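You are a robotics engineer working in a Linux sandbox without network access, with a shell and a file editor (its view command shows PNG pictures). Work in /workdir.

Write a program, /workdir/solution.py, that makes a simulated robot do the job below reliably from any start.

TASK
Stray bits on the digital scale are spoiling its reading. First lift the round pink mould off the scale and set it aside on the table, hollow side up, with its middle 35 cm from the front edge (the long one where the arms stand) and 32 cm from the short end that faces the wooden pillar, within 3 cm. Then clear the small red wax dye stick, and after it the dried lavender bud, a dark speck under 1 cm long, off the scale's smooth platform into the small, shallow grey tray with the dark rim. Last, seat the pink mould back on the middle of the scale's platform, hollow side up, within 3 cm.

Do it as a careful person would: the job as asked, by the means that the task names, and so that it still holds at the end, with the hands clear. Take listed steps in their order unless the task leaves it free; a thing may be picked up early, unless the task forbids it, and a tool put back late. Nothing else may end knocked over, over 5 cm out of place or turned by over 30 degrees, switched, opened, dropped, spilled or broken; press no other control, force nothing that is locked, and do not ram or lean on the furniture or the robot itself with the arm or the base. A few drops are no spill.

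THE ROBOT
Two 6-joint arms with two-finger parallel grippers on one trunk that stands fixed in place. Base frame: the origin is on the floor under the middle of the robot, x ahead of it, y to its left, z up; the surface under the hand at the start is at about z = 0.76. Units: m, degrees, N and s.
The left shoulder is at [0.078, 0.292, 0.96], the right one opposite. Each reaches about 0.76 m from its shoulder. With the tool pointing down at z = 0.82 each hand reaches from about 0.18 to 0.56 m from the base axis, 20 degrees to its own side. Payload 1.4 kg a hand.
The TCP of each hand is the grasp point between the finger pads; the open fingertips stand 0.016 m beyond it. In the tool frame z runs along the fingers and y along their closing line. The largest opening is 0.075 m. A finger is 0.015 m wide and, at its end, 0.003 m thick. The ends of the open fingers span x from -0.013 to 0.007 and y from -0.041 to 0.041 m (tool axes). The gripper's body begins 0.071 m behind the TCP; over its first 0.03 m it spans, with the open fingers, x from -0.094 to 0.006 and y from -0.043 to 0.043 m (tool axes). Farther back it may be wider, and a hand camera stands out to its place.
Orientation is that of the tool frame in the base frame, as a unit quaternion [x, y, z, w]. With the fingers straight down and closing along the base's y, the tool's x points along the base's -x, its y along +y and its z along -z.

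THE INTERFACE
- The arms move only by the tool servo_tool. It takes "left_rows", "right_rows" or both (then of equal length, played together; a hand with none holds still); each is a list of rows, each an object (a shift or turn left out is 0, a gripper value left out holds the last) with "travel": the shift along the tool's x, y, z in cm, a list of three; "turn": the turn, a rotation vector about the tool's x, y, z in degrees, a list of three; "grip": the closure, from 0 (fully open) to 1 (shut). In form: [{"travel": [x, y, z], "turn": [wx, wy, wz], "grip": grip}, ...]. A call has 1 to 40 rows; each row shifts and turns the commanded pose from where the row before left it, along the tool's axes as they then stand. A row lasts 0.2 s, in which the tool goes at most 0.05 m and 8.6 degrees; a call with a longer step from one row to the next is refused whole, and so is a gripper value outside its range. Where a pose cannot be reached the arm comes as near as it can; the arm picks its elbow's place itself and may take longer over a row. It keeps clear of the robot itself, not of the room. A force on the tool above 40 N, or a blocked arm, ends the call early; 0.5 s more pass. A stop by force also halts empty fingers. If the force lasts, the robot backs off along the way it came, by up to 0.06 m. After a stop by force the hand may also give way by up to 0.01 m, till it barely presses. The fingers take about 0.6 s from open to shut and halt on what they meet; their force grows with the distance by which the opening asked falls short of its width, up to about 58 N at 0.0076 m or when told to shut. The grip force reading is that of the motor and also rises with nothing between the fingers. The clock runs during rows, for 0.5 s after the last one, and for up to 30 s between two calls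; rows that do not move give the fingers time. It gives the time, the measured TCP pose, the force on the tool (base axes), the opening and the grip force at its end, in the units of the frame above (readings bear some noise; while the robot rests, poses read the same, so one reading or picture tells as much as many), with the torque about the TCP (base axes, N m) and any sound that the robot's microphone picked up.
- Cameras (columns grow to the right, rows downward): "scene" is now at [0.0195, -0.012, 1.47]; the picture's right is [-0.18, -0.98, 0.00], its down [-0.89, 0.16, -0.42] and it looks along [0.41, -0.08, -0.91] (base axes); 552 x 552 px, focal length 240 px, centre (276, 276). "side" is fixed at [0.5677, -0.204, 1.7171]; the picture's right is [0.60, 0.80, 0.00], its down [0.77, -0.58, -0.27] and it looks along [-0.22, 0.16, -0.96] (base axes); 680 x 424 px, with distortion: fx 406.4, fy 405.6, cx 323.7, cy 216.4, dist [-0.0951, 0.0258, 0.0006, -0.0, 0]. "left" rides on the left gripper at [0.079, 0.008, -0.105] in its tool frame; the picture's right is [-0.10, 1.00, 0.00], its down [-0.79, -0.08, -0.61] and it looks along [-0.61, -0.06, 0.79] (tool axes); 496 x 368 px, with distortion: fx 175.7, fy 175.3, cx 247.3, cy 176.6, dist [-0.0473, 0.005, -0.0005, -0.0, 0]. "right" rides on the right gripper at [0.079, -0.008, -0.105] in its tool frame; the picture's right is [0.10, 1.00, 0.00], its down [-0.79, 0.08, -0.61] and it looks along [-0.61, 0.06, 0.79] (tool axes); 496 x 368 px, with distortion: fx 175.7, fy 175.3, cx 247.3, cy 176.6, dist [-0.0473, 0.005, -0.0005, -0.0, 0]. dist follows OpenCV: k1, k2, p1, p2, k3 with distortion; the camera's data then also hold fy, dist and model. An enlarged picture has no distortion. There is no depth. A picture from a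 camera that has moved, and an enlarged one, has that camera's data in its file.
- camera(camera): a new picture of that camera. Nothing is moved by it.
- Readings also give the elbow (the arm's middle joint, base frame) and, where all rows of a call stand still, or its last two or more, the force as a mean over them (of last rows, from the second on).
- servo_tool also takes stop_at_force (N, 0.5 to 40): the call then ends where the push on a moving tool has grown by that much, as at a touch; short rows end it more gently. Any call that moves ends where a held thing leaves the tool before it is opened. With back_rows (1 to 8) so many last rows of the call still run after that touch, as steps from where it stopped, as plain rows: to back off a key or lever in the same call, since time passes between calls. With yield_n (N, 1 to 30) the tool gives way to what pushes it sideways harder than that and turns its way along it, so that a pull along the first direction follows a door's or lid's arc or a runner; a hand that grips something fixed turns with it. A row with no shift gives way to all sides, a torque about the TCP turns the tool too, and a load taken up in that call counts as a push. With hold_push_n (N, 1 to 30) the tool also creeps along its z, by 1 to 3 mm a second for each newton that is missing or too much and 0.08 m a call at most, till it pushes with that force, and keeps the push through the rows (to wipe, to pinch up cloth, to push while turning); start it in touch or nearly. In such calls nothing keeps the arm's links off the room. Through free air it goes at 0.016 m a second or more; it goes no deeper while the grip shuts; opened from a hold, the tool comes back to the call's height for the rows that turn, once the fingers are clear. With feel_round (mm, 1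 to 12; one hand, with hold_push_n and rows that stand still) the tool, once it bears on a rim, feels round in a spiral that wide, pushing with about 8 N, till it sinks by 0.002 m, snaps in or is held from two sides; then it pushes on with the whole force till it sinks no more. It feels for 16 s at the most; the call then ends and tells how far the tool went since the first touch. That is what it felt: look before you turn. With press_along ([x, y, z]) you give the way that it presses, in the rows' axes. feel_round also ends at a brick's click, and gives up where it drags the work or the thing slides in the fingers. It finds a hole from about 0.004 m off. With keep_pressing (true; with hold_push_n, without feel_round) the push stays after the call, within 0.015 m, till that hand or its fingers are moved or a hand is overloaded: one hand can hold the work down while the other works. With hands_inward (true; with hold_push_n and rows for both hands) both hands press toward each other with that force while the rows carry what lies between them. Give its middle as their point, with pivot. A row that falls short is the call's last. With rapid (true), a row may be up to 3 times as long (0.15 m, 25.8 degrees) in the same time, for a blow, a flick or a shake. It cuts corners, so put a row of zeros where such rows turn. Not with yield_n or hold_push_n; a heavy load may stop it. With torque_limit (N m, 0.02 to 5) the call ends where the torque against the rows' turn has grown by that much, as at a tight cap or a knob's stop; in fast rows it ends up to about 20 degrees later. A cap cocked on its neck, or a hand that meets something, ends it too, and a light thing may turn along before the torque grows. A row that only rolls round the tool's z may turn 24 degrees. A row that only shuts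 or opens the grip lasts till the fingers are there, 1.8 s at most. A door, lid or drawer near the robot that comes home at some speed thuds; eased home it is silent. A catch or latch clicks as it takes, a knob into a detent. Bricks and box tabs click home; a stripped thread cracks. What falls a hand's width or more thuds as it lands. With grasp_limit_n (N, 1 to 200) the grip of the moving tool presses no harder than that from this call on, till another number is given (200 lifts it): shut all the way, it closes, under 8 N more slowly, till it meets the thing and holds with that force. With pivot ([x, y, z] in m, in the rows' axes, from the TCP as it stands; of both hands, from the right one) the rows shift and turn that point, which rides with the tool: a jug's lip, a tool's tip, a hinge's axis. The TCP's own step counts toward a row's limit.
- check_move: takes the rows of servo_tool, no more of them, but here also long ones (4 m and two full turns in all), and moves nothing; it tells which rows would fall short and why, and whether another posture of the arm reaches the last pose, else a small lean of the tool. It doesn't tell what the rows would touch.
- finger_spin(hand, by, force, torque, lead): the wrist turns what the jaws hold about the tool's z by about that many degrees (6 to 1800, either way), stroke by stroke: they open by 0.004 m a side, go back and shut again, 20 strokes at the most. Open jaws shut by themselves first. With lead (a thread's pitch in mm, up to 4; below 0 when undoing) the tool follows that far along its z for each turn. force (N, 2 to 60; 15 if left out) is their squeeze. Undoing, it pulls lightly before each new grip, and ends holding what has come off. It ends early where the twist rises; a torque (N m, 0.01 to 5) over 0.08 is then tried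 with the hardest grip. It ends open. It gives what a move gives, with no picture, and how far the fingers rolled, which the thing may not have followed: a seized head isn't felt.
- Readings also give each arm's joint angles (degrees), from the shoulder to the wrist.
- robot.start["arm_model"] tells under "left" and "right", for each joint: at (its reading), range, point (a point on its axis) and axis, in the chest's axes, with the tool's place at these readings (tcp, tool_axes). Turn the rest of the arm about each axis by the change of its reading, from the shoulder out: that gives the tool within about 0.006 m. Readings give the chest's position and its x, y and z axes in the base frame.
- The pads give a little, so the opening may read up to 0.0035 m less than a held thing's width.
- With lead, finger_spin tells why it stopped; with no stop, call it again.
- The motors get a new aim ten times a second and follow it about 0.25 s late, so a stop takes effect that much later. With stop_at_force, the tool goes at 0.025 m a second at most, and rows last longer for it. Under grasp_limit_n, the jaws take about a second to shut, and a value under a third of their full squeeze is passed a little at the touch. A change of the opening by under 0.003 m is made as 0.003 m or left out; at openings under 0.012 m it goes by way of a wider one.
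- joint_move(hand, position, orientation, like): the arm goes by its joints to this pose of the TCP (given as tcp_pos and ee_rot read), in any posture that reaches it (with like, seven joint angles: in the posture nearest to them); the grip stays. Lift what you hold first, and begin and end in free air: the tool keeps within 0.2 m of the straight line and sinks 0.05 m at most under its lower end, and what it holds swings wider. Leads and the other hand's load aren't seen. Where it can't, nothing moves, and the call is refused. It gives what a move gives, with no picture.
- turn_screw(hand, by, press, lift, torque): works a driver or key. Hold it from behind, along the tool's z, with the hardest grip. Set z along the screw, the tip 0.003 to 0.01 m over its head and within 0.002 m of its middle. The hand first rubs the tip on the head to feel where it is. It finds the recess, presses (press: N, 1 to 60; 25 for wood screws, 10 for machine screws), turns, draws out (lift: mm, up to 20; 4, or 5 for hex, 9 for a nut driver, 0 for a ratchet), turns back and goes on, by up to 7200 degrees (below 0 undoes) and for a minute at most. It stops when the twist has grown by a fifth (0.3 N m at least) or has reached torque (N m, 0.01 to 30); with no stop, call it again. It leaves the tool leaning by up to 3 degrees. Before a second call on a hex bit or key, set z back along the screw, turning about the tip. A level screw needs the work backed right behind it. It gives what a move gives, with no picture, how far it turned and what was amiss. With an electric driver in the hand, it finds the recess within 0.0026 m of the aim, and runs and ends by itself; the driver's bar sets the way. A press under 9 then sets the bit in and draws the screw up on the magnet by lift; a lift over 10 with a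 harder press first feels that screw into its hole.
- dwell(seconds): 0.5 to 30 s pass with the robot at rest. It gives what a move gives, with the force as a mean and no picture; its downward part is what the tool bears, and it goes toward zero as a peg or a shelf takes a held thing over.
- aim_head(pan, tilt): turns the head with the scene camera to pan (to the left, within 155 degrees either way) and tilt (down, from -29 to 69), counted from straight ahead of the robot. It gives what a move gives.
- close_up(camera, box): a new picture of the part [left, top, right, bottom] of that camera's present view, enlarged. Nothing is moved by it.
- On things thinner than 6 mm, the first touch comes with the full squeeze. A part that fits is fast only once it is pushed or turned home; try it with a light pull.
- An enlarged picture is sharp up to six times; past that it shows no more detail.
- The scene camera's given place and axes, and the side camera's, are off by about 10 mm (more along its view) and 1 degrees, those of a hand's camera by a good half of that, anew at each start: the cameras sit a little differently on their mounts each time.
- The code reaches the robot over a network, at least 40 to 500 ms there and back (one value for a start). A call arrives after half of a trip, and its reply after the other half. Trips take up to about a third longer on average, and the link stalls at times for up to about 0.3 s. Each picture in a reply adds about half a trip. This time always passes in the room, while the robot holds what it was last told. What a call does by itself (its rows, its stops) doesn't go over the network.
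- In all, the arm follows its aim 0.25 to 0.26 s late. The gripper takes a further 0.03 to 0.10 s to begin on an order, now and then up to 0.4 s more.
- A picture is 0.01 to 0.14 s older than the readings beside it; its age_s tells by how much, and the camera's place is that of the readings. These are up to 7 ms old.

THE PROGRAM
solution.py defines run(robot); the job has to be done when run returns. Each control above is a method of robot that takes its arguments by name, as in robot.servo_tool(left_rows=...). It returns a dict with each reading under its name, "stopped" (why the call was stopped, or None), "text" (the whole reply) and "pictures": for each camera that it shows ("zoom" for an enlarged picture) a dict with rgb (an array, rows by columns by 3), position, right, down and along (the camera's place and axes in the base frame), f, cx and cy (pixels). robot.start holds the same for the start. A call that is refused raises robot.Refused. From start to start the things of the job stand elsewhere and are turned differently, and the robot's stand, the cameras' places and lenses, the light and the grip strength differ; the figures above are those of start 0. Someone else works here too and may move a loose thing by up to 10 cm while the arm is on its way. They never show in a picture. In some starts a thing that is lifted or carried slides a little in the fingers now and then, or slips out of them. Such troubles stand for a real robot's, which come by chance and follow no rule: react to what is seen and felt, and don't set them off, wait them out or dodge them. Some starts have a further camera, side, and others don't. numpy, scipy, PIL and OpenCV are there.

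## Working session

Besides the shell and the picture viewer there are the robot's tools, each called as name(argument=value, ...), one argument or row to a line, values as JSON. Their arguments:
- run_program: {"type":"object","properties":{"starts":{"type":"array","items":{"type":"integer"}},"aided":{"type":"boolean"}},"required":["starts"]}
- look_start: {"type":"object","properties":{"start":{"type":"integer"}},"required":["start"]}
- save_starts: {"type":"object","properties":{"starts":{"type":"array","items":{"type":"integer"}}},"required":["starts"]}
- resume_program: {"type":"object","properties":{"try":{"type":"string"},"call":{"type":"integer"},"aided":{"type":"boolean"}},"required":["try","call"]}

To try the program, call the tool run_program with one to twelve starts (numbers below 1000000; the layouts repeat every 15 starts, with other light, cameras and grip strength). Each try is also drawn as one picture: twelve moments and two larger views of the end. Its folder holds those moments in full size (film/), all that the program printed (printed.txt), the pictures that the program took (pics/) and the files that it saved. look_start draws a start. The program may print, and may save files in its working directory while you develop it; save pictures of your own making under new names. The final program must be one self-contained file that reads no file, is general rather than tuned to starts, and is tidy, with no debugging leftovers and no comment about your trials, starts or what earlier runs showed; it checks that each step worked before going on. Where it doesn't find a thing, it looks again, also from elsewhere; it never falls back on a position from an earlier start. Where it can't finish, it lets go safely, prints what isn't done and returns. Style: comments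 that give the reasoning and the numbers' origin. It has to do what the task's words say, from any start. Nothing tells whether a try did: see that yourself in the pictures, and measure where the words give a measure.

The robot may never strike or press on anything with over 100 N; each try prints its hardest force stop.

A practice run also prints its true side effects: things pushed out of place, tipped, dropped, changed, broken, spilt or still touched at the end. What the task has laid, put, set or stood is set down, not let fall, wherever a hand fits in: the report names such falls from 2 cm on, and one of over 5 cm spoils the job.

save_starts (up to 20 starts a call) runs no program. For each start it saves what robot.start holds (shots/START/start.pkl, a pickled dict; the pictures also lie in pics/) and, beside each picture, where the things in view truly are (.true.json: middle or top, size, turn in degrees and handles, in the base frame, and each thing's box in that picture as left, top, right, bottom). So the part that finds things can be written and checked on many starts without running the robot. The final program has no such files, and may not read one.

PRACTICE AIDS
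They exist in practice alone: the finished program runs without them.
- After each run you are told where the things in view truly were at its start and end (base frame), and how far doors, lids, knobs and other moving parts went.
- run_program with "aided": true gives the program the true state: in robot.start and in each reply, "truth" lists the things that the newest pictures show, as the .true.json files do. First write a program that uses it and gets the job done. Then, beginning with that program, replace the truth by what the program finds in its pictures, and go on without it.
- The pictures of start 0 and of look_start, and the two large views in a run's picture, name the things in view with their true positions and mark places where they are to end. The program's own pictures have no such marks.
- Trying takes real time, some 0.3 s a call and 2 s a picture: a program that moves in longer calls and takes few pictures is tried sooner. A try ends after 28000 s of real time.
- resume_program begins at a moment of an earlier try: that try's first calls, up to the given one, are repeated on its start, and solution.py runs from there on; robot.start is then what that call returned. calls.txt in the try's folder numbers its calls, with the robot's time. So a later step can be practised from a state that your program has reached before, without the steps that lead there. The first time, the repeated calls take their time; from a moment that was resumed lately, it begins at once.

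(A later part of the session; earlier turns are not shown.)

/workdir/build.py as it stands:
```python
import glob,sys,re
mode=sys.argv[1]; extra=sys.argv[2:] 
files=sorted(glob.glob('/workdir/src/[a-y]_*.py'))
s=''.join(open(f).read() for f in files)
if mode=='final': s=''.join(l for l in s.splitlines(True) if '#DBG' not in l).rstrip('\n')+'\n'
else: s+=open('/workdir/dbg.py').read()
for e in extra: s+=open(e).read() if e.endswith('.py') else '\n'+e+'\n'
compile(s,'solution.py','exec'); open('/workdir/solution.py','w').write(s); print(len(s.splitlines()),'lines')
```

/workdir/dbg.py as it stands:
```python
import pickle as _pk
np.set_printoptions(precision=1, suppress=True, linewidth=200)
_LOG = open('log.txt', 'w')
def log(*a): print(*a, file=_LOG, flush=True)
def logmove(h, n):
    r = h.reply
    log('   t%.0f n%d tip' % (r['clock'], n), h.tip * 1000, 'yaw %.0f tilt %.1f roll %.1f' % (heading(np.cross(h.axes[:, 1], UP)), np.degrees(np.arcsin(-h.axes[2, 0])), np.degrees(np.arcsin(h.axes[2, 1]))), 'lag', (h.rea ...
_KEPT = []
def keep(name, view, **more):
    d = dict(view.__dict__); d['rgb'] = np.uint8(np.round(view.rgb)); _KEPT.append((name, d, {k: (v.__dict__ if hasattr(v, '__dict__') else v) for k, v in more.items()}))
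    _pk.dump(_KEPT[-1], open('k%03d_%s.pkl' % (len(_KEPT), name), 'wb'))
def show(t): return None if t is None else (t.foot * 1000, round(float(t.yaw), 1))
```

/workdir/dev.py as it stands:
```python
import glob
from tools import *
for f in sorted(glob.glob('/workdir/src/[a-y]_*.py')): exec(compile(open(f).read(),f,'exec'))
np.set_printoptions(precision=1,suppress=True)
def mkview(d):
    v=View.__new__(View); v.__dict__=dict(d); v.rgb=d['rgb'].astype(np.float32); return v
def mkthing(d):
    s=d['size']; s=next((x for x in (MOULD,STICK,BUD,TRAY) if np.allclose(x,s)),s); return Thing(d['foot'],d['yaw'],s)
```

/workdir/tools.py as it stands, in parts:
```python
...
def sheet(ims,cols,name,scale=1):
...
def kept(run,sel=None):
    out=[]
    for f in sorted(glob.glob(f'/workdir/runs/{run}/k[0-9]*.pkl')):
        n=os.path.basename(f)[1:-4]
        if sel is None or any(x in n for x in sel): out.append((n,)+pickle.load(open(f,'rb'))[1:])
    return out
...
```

run_program(
  starts=[6,7,10,11,13,14],
  aided=true,
)

```text
start 6: the program ran to its end; ended at 172 s after 77 calls; force stops 0; side effects: mould pink tipped; picture: runs/013_start6/film.png
truly, at the start (base frame, m): seven-petal silicone mould middle [0.35, 0.158, 0.812], turned -90.0 degrees; white desk top top [0.34, -0.2, 0.76], turned -90.0 degrees; wax dye stick middle [0.375, 0.063, 0.807], turned -90.0 degrees; small weighing tray top [0.381, -0.177, 0.763], turned -140.0 degrees; scale platform top [0.35, 0.118, 0.801], turned -90.0 degrees; digital scale middle [0.35, 0.102, 0.78], turned 0.0 degrees; small weighing tray middle [0.381, -0.177, 0.766], turned -140.0 degrees; tare button middle [0.3, 0.004, 0.783], slid to -0.0 (shut 0.0, open 0.002); scale power button middle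 [0.406, 0.005, 0.784], slid to -0.0 (shut 0.0, open 0.002); blue hand fan rotor middle [0.609, -0.165, 0.803], turned to 0.0 degrees (shut 0.0, open 360.0); blue hand fan middle [0.611, -0.204, 0.792], turned -87.0 degrees; steel tray middle [0.575, 0.235, 0.769], turned -90.0 degrees; black hand fan rotor middle [0.662, -0.159, 0.844], turned to 0.0 degrees (shut 0.0, open 360.0); black hand fan button middle [0.652, -0.202, 0.829], slid to -0.0 (shut 0.0, open 0.002); black hand fan middle [0.651, -0.208, 0.831], turned -103.0 degrees; modelling tool middle [0.619, -0.029, 0.77], turned -84.0 degrees
truly, at the end (base frame, m): seven-petal silicone mould middle [0.451, 0.045, 0.796], turned -72.0 degrees; white desk top top [0.34, -0.2, 0.76], turned -90.0 degrees; wax dye stick middle [0.438, 0.027, 0.789], turned -80.0 degrees; small weighing tray top [0.381, -0.177, 0.763], turned -140.0 degrees; dried lavender bud middle [0.31, 0.068, 0.802], turned -90.0 degrees; scale platform top [0.35, 0.118, 0.801], turned -90.0 degrees; wax rose middle [0.5, 0.415, 0.775], turned -90.0 degrees; wax blossom middle [0.435, 0.661, 0.767], turned -95.0 degrees; wax pumpkin middle [0.432, 0.699, 0.771], turned -102.0 degrees; wax star middle [0.486, 0.656, 0.765], turned -93.0 degrees; drawer key middle [0.622, 0.465, 0.762], turned -70.0 degrees; wax bear middle [0.538, 0.662, 0.77], turned -79.0 degrees; small weighing tray middle [0.381, -0.177, 0.766], turned -140.0 degrees; wax medallion middle [0.487, 0.71, 0.766], turned -99.0 degrees; wax daisy middle [0.436, 0.741, 0.765], turned -84.0 degrees; large fresh five-petal wax flower middle [0.6, 0.285, 0.778], turned -90.0 degrees
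truly, parts that move: tare button slides from 0 (shut) to 2 (open) mm: -0 at the start, -0 to -0 on the way, -0 at the end; scale power button slides from 0 (shut) to 2 (open) mm: -0 at the start, -0 to -0 on the way, -0 at the end; blue hand fan rotor turns from 0 (shut) to 360 (open) degrees: 0 at the start, 0 to 0 on the way, 0 at the end; black hand fan rotor turns from 0 (shut) to 360 (open) degrees: 0 at the start, 0 to 0 on the way, 0 at the end; black hand fan button slides from 0 (shut) to 2 (open) mm: -0 at the start, -0 to -0 on the way, -0 at the end
DROP mould 5 15
Looking again, as dropped on purpose.
Giving up, as the mould is not to be found. Not done: set the mould aside; clear the stick into the tray; clear the bud into the tray; seat the mould on the scale; see that stick and bud have stayed in the tray.

start 7: the program ran to its end; ended at 81 s after 51 calls; force stops 0; side effects: mould pink tipped; mould pink was dropped, not set down; seven-petal silicone mould was let fall 4 cm into its place; picture: runs/013_start7/film.png
truly, at the start (base frame, m): seven-petal silicone mould middle [0.4, 0.108, 0.812], turned -90.0 degrees; white desk top top [0.39, -0.25, 0.76], turned -90.0 degrees; wax dye stick middle [0.425, 0.013, 0.807], turned -90.0 degrees; small weighing tray top [0.453, -0.275, 0.763], turned 78.0 degrees; scale platform top [0.4, 0.068, 0.801], turned -90.0 degrees; digital scale middle [0.4, 0.053, 0.78], turned 0.0 degrees; tare button middle [0.35, -0.046, 0.783], slid to -0.0 (shut 0.0, open 0.002); scale power button middle [0.456, -0.045, 0.784], slid to -0.0 (shut 0.0, open 0.002); small weighing tray middle [0.453, -0.275, 0.766], turned 78.0 degrees; blue hand fan rotor middle [0.659, -0.215,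 0.803], turned to 0.0 degrees (shut 0.0, open 360.0); steel tray middle [0.625, 0.185, 0.769], turned -90.0 degrees; blue hand fan middle [0.661, -0.254, 0.792], turned -87.0 degrees; small five-petal silicone mould middle [0.66, -0.358, 0.798], turned -90.0 degrees; stick box middle [0.66, -0.327, 0.775], turned -90.0 degrees; black hand fan rotor middle [0.712, -0.209, 0.844], turned to 0.0 degrees (shut 0.0, open 360.0); black hand fan middle [0.701, -0.258, 0.831], turned -103.0 degrees
truly, at the end (base frame, m): seven-petal silicone mould middle [0.55, -0.069, 0.771], turned -128.0 degrees; white desk top top [0.39, -0.25, 0.76], turned -90.0 degrees; wax dye stick middle [0.425, 0.013, 0.807], turned -90.0 degrees; small weighing tray top [0.453, -0.275, 0.763], turned 78.0 degrees; dried lavender bud middle [0.36, 0.018, 0.802], turned -90.0 degrees; scale platform top [0.4, 0.068, 0.801], turned -90.0 degrees; wax blossom middle [0.485, 0.611, 0.767], turned -95.0 degrees; wax rose middle [0.55, 0.365, 0.775], turned -90.0 degrees; wax pumpkin middle [0.482, 0.649, 0.771], turned -102.0 degrees; small weighing tray middle [0.453, -0.275, 0.766], turned 78.0 degrees; wax star middle [0.536, 0.606, 0.765], turned -93.0 degrees; wax daisy middle [0.486, 0.691, 0.765], turned -84.0 degrees; wax medallion middle [0.536, 0.66, 0.766], turned -99.0 degrees; wax bear middle [0.588, 0.612, 0.77], turned -79.0 degrees; small wax daisy middle [0.529, 0.699, 0.765], turned -96.0 degrees; wax leaf middle [0.486, 0.738, 0.765], turned -103.0 degrees
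truly, parts that move: tare button slides from 0 (shut) to 2 (open) mm: -0 at the start, -0 to -0 on the way, -0 at the end; scale power button slides from 0 (shut) to 2 (open) mm: -0 at the start, -0 to -0 on the way, -0 at the end; blue hand fan rotor turns from 0 (shut) to 360 (open) degrees: 0 at the start, 0 to 0 on the way, 0 at the end; black hand fan rotor turns from 0 (shut) to 360 (open) degrees: 0 at the start, 0 to 0 on the way, 0 at the end; lockable drawer slides from 0 (shut) to 330 (open) mm: 0 at the start, 0 to 0 on the way, 0 at the end
DROP mould 9 15
Looking again, as dropped on purpose.
Giving up, as the mould lies hollow side down. Not done: set the mould aside; clear the stick into the tray; clear the bud into the tray; seat the mould on the scale; see that stick and bud have stayed in the tray.

start 10: the program ran to its end; ended at 326 s after 140 calls; force stops 0; side effects: none; picture: runs/013_start10/film.png
truly, at the start (base frame, m): seven-petal silicone mould middle [0.4, 0.108, 0.812], turned -90.0 degrees; white desk top top [0.39, -0.25, 0.76], turned -90.0 degrees; wax dye stick middle [0.425, 0.013, 0.807], turned -90.0 degrees; small weighing tray top [0.442, -0.253, 0.763], turned -63.0 degrees; scale platform top [0.4, 0.068, 0.801], turned -90.0 degrees; small weighing tray middle [0.442, -0.253, 0.766], turned -63.0 degrees; digital scale middle [0.4, 0.052, 0.78], turned 0.0 degrees; tare button middle [0.35, -0.046, 0.783], slid to -0.0 (shut 0.0, open 0.002); scale power button middle [0.456, -0.045, 0.784], slid to -0.0 (shut 0.0, open 0.002); blue hand fan button middle [0.661, -0.263, 0.808], slid to -0.0 (shut 0.0, open 0.002); blue hand fan rotor middle [0.659, -0.215, 0.803], turned to 0.0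 degrees (shut 0.0, open 360.0); blue hand fan middle [0.661, -0.254, 0.792], turned -87.0 degrees; lockable drawer middle [0.344, -0.067, 0.64], slid to 0.0 (shut 0.0, open 0.33); small five-petal silicone mould middle [0.659, -0.358, 0.798], turned -90.0 degrees; stick box middle [0.659, -0.327, 0.775], turned -90.0 degrees; slotted basket middle [0.681, -0.288, 0.795], turned -90.0 degrees
truly, at the end (base frame, m): seven-petal silicone mould middle [0.432, 0.038, 0.819], turned -96.0 degrees; white desk top top [0.39, -0.25, 0.76], turned -90.0 degrees; wax dye stick middle [0.427, 0.002, 0.807], turned -90.0 degrees; small weighing tray top [0.442, -0.253, 0.763], turned -63.0 degrees; scale platform top [0.4, 0.068, 0.801], turned -90.0 degrees; wax blossom middle [0.485, 0.611, 0.767], turned -95.0 degrees; wax rose middle [0.55, 0.365, 0.775], turned -90.0 degrees; wax pumpkin middle [0.482, 0.649, 0.771], turned -102.0 degrees; wax star middle [0.536, 0.606, 0.765], turned -93.0 degrees; small weighing tray middle [0.442, -0.253, 0.766], turned -63.0 degrees; wax daisy middle [0.486, 0.691, 0.765], turned -84.0 degrees; wax medallion middle [0.537, 0.66, 0.766], turned -99.0 degrees; wax bear middle [0.588, 0.612, 0.77], turned -79.0 degrees; small wax daisy middle [0.529, 0.699, 0.765], turned -96.0 degrees; wax leaf middle [0.486, 0.738, 0.765], turned -103.0 degrees; wax peony middle [0.586, 0.653, 0.77], turned -110.0 degrees
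truly, parts that move: tare button slides from 0 (shut) to 2 (open) mm: -0 at the start, -0 to -0 on the way, -0 at the end; scale power button slides from 0 (shut) to 2 (open) mm: -0 at the start, -0 to -0 on the way, -0 at the end; blue hand fan button slides from 0 (shut) to 2 (open) mm: -0 at the start, -0 to -0 on the way, -0 at the end; blue hand fan rotor turns from 0 (shut) to 360 (open) degrees: 0 at the start, 0 to 0 on the way, 0 at the end; lockable drawer slides from 0 (shut) to 330 (open) mm: 0 at the start, 0 to 0 on the way, 0 at the end
DROP mould 4 15
Looking again, as dropped on purpose.
Looking again, as the mould is not where it was.
Looking again, as the mould is not where it was.
Looking again, as the mould is not where it was.
Looking again, as the mould is not where it was.
Looking again, as the mould is not where it was.
Looking again, as the mould is not where it was.
Looking again, as the mould is not where it was.
Giving up, as eight tries were not enough. Not done: set the mould aside; clear the stick into the tray; clear the bud into the tray; seat the mould on the scale; see that stick and bud have stayed in the tray.

start 11: the program ran to its end; ended at 322 s after 188 calls; force stops 0; side effects: mould pink tipped; picture: runs/013_start11/film.png
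truly, at the start (base frame, m): seven-petal silicone mould middle [0.4, 0.108, 0.812], turned -90.0 degrees; white desk top top [0.39, -0.25, 0.76], turned -90.0 degrees; wax dye stick middle [0.425, 0.013, 0.807], turned -90.0 degrees; small weighing tray top [0.26, -0.143, 0.763], turned 51.0 degrees; scale platform top [0.4, 0.068, 0.801], turned -90.0 degrees; digital scale middle [0.4, 0.052, 0.78], turned 0.0 degrees; small weighing tray middle [0.26, -0.143, 0.766], turned 51.0 degrees; tare button middle [0.35, -0.046, 0.783], slid to -0.0 (shut 0.0, open 0.002); scale power button middle [0.456, -0.045, 0.784], slid to -0.0 (shut 0.0, open 0.002); steel tray middle [0.625, 0.185, 0.769], turned -90.0 degrees; wax rose middle [0.55, 0.365, 0.775], turned -90.0 degrees; large fresh five-petal wax flower middle [0.65, 0.235, 0.778], turned -90.0 degrees; five-petal silicone mould middle [0.65, 0.235, 0.777], turned -90.0 degrees; lockable drawer middle [0.344, -0.067, 0.64], slid to 0.0 (shut 0.0, open 0.33); wax dye stick middle [0.693, 0.003, 0.77], turned -87.0 degrees; blue hand fan rotor middle [0.659, -0.215, 0.803], turned to 0.0 degrees (shut 0.0, open 360.0)
truly, at the end (base frame, m): seven-petal silicone mould middle [0.457, -0.055, 0.791], turned -127.0 degrees; white desk top top [0.39, -0.25, 0.76], turned -90.0 degrees; wax dye stick middle [0.425, 0.013, 0.807], turned -90.0 degrees; small weighing tray top [0.26, -0.143, 0.763], turned 51.0 degrees; scale platform top [0.4, 0.068, 0.801], turned -90.0 degrees; wax blossom middle [0.485, 0.611, 0.767], turned -95.0 degrees; wax rose middle [0.55, 0.365, 0.775], turned -90.0 degrees; wax pumpkin middle [0.482, 0.649, 0.771], turned -102.0 degrees; wax star middle [0.536, 0.606, 0.765], turned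 -93.0 degrees; wax daisy middle [0.486, 0.691, 0.765], turned -84.0 degrees; small weighing tray middle [0.26, -0.143, 0.766], turned 51.0 degrees; wax medallion middle [0.537, 0.66, 0.766], turned -99.0 degrees; wax bear middle [0.588, 0.612, 0.77], turned -79.0 degrees; small wax daisy middle [0.529, 0.699, 0.765], turned -96.0 degrees; wax peony middle [0.586, 0.653, 0.77], turned -110.0 degrees; drawer key middle [0.671, 0.415, 0.762], turned -70.0 degrees
truly, parts that move: tare button slides from 0 (shut) to 2 (open) mm: -0 at the start, -0 to -0 on the way, -0 at the end; scale power button slides from 0 (shut) to 2 (open) mm: -0 at the start, -0 to -0 on the way, -0 at the end; lockable drawer slides from 0 (shut) to 330 (open) mm: 0 at the start, 0 to 0 on the way, 0 at the end; blue hand fan rotor turns from 0 (shut) to 360 (open) degrees: 0 at the start, 0 to 0 on the way, 0 at the end
DROP mould 7 15
Looking again, as dropped on purpose.
Looking again, as the mould is not where it was.
Looking again, as the mould is not where it was.
Looking again, as the mould is not where it was.
Looking again, as the mould is not where it was.
Looking again, as the mould is not where it was.
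Looking again, as the mould is not where it was.
Looking again, as the mould is not where it was.
Giving up, as eight tries were not enough. Not done: set the mould aside; clear the stick into the tray; clear the bud into the tray; seat the mould on the scale; see that stick and bud have stayed in the tray.

start 13: the program ran to its end; ended at 385 s after 171 calls; force stops 0; side effects: none; picture: runs/013_start13/film.png
truly, at the start (base frame, m): seven-petal silicone mould middle [0.4, 0.108, 0.812], turned -90.0 degrees; white desk top top [0.39, -0.25, 0.76], turned -90.0 degrees; wax dye stick middle [0.425, 0.013, 0.807], turned -90.0 degrees; small weighing tray top [0.43, -0.27, 0.763], turned -118.0 degrees; scale platform top [0.4, 0.068, 0.801], turned -90.0 degrees; digital scale middle [0.4, 0.052, 0.78], turned 0.0 degrees; tare button middle [0.35, -0.046, 0.783], slid to -0.0 (shut 0.0, open 0.002); scale power button middle [0.456, -0.045, 0.784], slid to -0.0 (shut 0.0, open 0.002); small weighing tray middle [0.43, -0.27, 0.766], turned -118.0 degrees; lockable drawer middle [0.344, -0.067, 0.64], slid to 0.0 (shut 0.0, open 0.33); steel tray middle [0.625, 0.185, 0.769], turned -90.0 degrees; blue hand fan rotor middle [0.659, -0.215, 0.803], turned to 0.0 degrees (shut 0.0, open 360.0); blue hand fan middle [0.661, -0.254, 0.792], turned -87.0 degrees; large fresh five-petal wax flower middle [0.65, 0.235, 0.778], turned -90.0 degrees; five-petal silicone mould middle [0.65, 0.235, 0.777], turned -90.0 degrees; wax rose middle [0.55, 0.365, 0.775], turned -90.0 degrees
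truly, at the end (base frame, m): seven-petal silicone mould middle [0.455, -0.022, 0.815], turned -115.0 degrees; white desk top top [0.39, -0.25, 0.76], turned -90.0 degrees; wax dye stick middle [0.425, 0.013, 0.807], turned -90.0 degrees; small weighing tray top [0.43, -0.27, 0.763], turned -118.0 degrees; dried lavender bud middle [0.36, 0.018, 0.802], turned -90.0 degrees; scale platform top [0.4, 0.068, 0.801], turned -90.0 degrees; wax blossom middle [0.485, 0.611, 0.767], turned -95.0 degrees; wax rose middle [0.55, 0.365, 0.775], turned -90.0 degrees; small weighing tray middle [0.43, -0.27, 0.766], turned -118.0 degrees; wax pumpkin middle [0.482, 0.649, 0.771], turned -102.0 degrees; wax star middle [0.536, 0.606, 0.765], turned -93.0 degrees; wax daisy middle [0.486, 0.691, 0.765], turned -84.0 degrees; wax medallion middle [0.537, 0.66, 0.766], turned -99.0 degrees; wax bear middle [0.588, 0.612, 0.77], turned -79.0 degrees; small wax daisy middle [0.529, 0.699, 0.765], turned -96.0 degrees; wax leaf middle [0.486, 0.738, 0.765], turned -103.0 degrees
truly, parts that move: tare button slides from 0 (shut) to 2 (open) mm: -0 at the start, -0 to -0 on the way, -0 at the end; scale power button slides from 0 (shut) to 2 (open) mm: -0 at the start, -0 to -0 on the way, -0 at the end; lockable drawer slides from 0 (shut) to 330 (open) mm: 0 at the start, 0 to 0 on the way, 0 at the end; blue hand fan rotor turns from 0 (shut) to 360 (open) degrees: 0 at the start, 0 to 0 on the way, 0 at the end; black hand fan rotor turns from 0 (shut) to 360 (open) degrees: 0 at the start, 0 to 0 on the way, 0 at the end
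DROP mould 5 15
Looking again, as dropped on purpose.
Looking again, as the mould is not where it was.
Looking again, as the mould is not where it was.
Looking again, as the mould is not where it was.
Looking again, as the mould is not where it was.
Looking again, as the mould is not where it was.
Looking again, as the mould is not where it was.
Looking again, as the mould is not where it was.
Giving up, as eight tries were not enough. Not done: set the mould aside; clear the stick into the tray; clear the bud into the tray; seat the mould on the scale; see that stick and bud have stayed in the tray.

start 14: the program ran to its end; ended at 65 s after 50 calls; force stops 0; side effects: mould pink tipped; picture: runs/013_start14/film.png
truly, at the start (base frame, m): seven-petal silicone mould middle [0.4, 0.108, 0.812], turned -90.0 degrees; white desk top top [0.39, -0.25, 0.76], turned -90.0 degrees; wax dye stick middle [0.425, 0.013, 0.807], turned -90.0 degrees; small weighing tray top [0.38, -0.216, 0.763], turned -122.0 degrees; scale platform top [0.4, 0.068, 0.801], turned -90.0 degrees; tare button middle [0.35, -0.046, 0.783], slid to -0.0 (shut 0.0, open 0.002); small weighing tray middle [0.38, -0.216, 0.766], turned -122.0 degrees; scale power button middle [0.456, -0.045, 0.784], slid to -0.0 (shut 0.0, open 0.002); digital scale middle [0.4, 0.052, 0.78], turned 0.0 degrees; wax blossom middle [0.485, 0.611, 0.767], turned -95.0 degrees; wax rose middle [0.55, 0.365, 0.775], turned -90.0 degrees; wax pumpkin middle [0.482, 0.649, 0.771], turned -102.0 degrees; lockable drawer middle [0.344, -0.067, 0.64], slid to 0.0 (shut 0.0, open 0.33); wax star middle [0.536, 0.606, 0.765], turned -93.0 degrees; wax daisy middle [0.486, 0.691, 0.765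], turned -84.0 degrees; wax medallion middle [0.537, 0.66, 0.766], turned -99.0 degrees
truly, at the end (base frame, m): seven-petal silicone mould middle [0.56, -0.063, 0.771], turned -127.0 degrees; white desk top top [0.39, -0.25, 0.76], turned -90.0 degrees; wax dye stick middle [0.513, -0.024, 0.778], turned -108.0 degrees; small weighing tray top [0.38, -0.216, 0.763], turned -122.0 degrees; dried lavender bud middle [0.36, 0.018, 0.802], turned -90.0 degrees; scale platform top [0.4, 0.068, 0.801], turned -90.0 degrees; wax blossom middle [0.485, 0.611, 0.767], turned -95.0 degrees; wax rose middle [0.55, 0.365, 0.775], turned -90.0 degrees; wax pumpkin middle [0.482, 0.649, 0.771], turned -102.0 degrees; small weighing tray middle [0.38, -0.216, 0.766], turned -122.0 degrees; wax star middle [0.536, 0.606, 0.765], turned -93.0 degrees; wax daisy middle [0.486, 0.691, 0.765], turned -84.0 degrees; wax medallion middle [0.537, 0.66, 0.766], turned -99.0 degrees; wax bear middle [0.588, 0.612, 0.77], turned -79.0 degrees; small wax daisy middle [0.529, 0.699, 0.765], turned -96.0 degrees; wax leaf middle [0.486, 0.738, 0.765], turned -103.0 degrees
truly, parts that move: tare button slides from 0 (shut) to 2 (open) mm: -0 at the start, -0 to -0 on the way, -0 at the end; scale power button slides from 0 (shut) to 2 (open) mm: -0 at the start, -0 to -0 on the way, -0 at the end; lockable drawer slides from 0 (shut) to 330 (open) mm: 0 at the start, 0 to 0 on the way, 0 at the end; blue hand fan rotor turns from 0 (shut) to 360 (open) degrees: 0 at the start, 0 to 0 on the way, 0 at the end
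DROP mould 6 15
Looking again, as dropped on purpose.
Giving up, as the mould lies hollow side down. Not done: set the mould aside; clear the stick into the tray; clear the bud into the tray; seat the mould on the scale; see that stick and bud have stayed in the tray.
```

```bash
cd /workdir && python - <<'E'
from dev import *
ims=[]
for s in (6,7,10,11,13,14):
    run='013_start%d'%s
    k=kept(run,['wide'])
    n,d,m=k[1]; i=d['rgb'][130:370,20:340].copy(); i=cv2.resize(i,None,fx=1.4,fy=1.4,interpolation=cv2.INTER_CUBIC); cv2.putText(i,run[4:]+n,(4,18),0,0.65,(255,255,0),2); ims.append(i)
sheet(ims,3,'v/a.png',1)
E
for s in 6 10 14; do grep -A3 DROP runs/013_start$s/log.txt | cut -c1-150; done; grep -h "neighbour" runs/013_start*/log.txt | cut -c1-150 | head -20
```

```text
DROP mould row 5 of 15
   t60 n8 tip [417.4  39.  835. ] yaw 43 tilt 20.3 roll -0.0 lag [-58.2 101.7  39.4] el 79 Fz -0.5 gap 75.0 0.1 
TROUBLE dropped on purpose
   t61 n1 tip [417.6  38.7 834.7] yaw 42 tilt 20.3 roll 0.0 lag [ 0.2 -0.3 -0.3] el 79 Fz 0.6 gap 75.0 0.0 
DROP mould row 4 of 15
   t64 n7 tip [448.5  -4.  833.3] yaw 37 tilt 17.5 roll 0.0 lag [-66.6 117.2  48.6] el 65 Fz 0.1 gap 75.1 0.1 
TROUBLE dropped on purpose
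   t65 n1 tip [448.7  -4.2 833.3] yaw 37 tilt 17.5 roll 0.0 lag [ 0.2 -0.2  0. ] el 65 Fz -0.6 gap 75.1 0.1 
DROP mould row 6 of 15
   t55 n9 tip [478.9 -45.1 827.4] yaw 31 tilt 17.9 roll 0.2 lag [-47.4  84.4  40.9] el 70 Fz 1.2 gap 75.0 0.1 
TROUBLE dropped on purpose
   t56 n1 tip [479.1 -45.6 827.5] yaw 31 tilt 17.9 roll 0.2 lag [ 0.2 -0.5  0.1] el 70 Fz 0.2 gap 75.0 0.1 
  neighbour stick (array([413.9,  18.3, 801. ]), 0.0) was (array([418.2,  15.1, 801. ]), 179.8)
  neighbour bud (array([348.3,  23.1, 801. ]), 89.4) was (array([351.6,  19.7, 801. ]), 91.6)
  neighbour stick (array([412.6,  18.8, 801. ]), 0.1) was (array([413.9,  18.3, 801. ]), 0.0)
  neighbour bud (array([347.2,  23.6, 801. ]), 90.5) was (array([348.3,  23.1, 801. ]), 89.4)
  neighbour stick (array([417.9,  23.4, 801. ]), 0.1) was (array([421.5,  21. , 801. ]), 179.9)
  neighbour bud (array([352. ,  28.2, 801. ]), 89.9) was (array([354.8,  25.6, 801. ]), 88.5)
  neighbour stick (array([417.6,  24.2, 801. ]), 0.1) was (array([417.9,  23.4, 801. ]), 0.1)
  neighbour bud (array([351.8,  29. , 801. ]), 88.9) was (array([352. ,  28.2, 801. ]), 89.9)
  neighbour stick (array([399.9,  17.9, 801. ]), 179.6) was (array([404.2,  14.7, 801. ]), 179.3)
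  neighbour bud (array([334.5,  23.1, 801. ]), 89.9) was (array([337.5,  20. , 801. ]), 88.1)
  neighbour stick (array([398.9,  18.2, 801. ]), 179.6) was (array([399.9,  17.9, 801. ]), 179.6)
  neighbour bud (array([334. ,  23.3, 801. ]), 89.9) was (array([334.5,  23.1, 801. ]), 89.9)
  neighbour stick (array([427.3,  11.9, 801. ]), 179.6) was (array([430.3,   9.6, 801. ]), 179.3)
  neighbour bud None was (array([363.7,  14.6, 801. ]), 86.7)
  neighbour stick (array([426. ,  12.3, 801. ]), 179.5) was (array([427.3,  11.9, 801. ]), 179.6)
  neighbour bud (array([360.4,  17.6, 801. ]), 89.0) was (array([363.7,  14.6, 801. ]), 86.7)
  neighbour stick (array([372.2,  78.3, 801. ]), 0.2) was (array([375.5,  76. , 801. ]), 0.0)
  neighbour bud (array([306.2,  82.4, 801. ]), 89.5) was (array([308.9,  80.2, 801. ]), 91.3)
  neighbour stick (array([371.3,  78.3, 801. ]), 0.2) was (array([372.2,  78.3, 801. ]), 0.2)
  neighbour bud (array([305.2,  82.3, 801. ]), 89.6) was (array([306.2,  82.4, 801. ]), 89.5)
```

View /workdir/v/a.png

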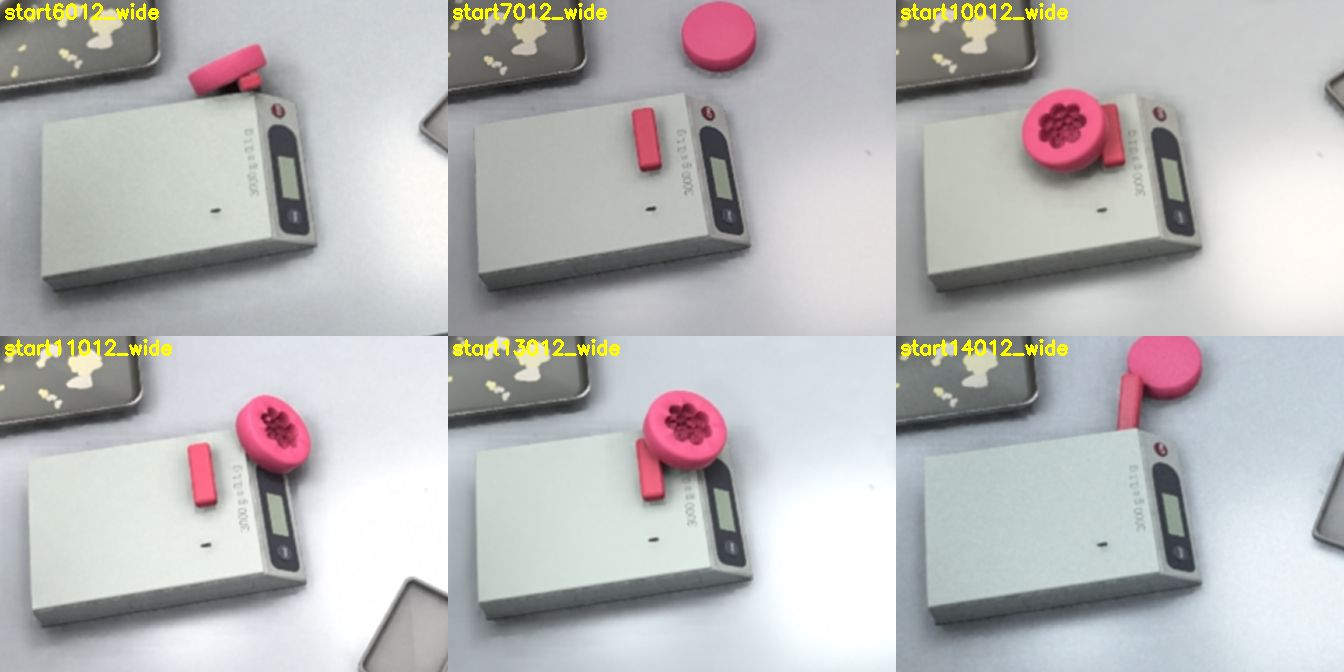

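```bash
cd /workdir && python build.py dev && cat > sm.py <<'E'
import sys,glob,re
for r in sorted(glob.glob('/workdir/runs/%s*'%sys.argv[1]),key=lambda r:int(r.split('start')[-1])):
    L=open(r+'/log.txt').read().splitlines(); out=[]
    for i,l in enumerate(L):
        if l.startswith('SPOT'): out.append('spot'+re.sub(r' +',' ',l[15:]))
        if l.startswith('=='): out.append('|'+l[3:18])
        if l.startswith(('TROUBLE','GIVEUP','DROP')): out.append('!!'+l[8:90]+'@%d'%(i+1))
    print(r.split('/')[-1],' '.join(out))
E
```

```text
1578 lines
```

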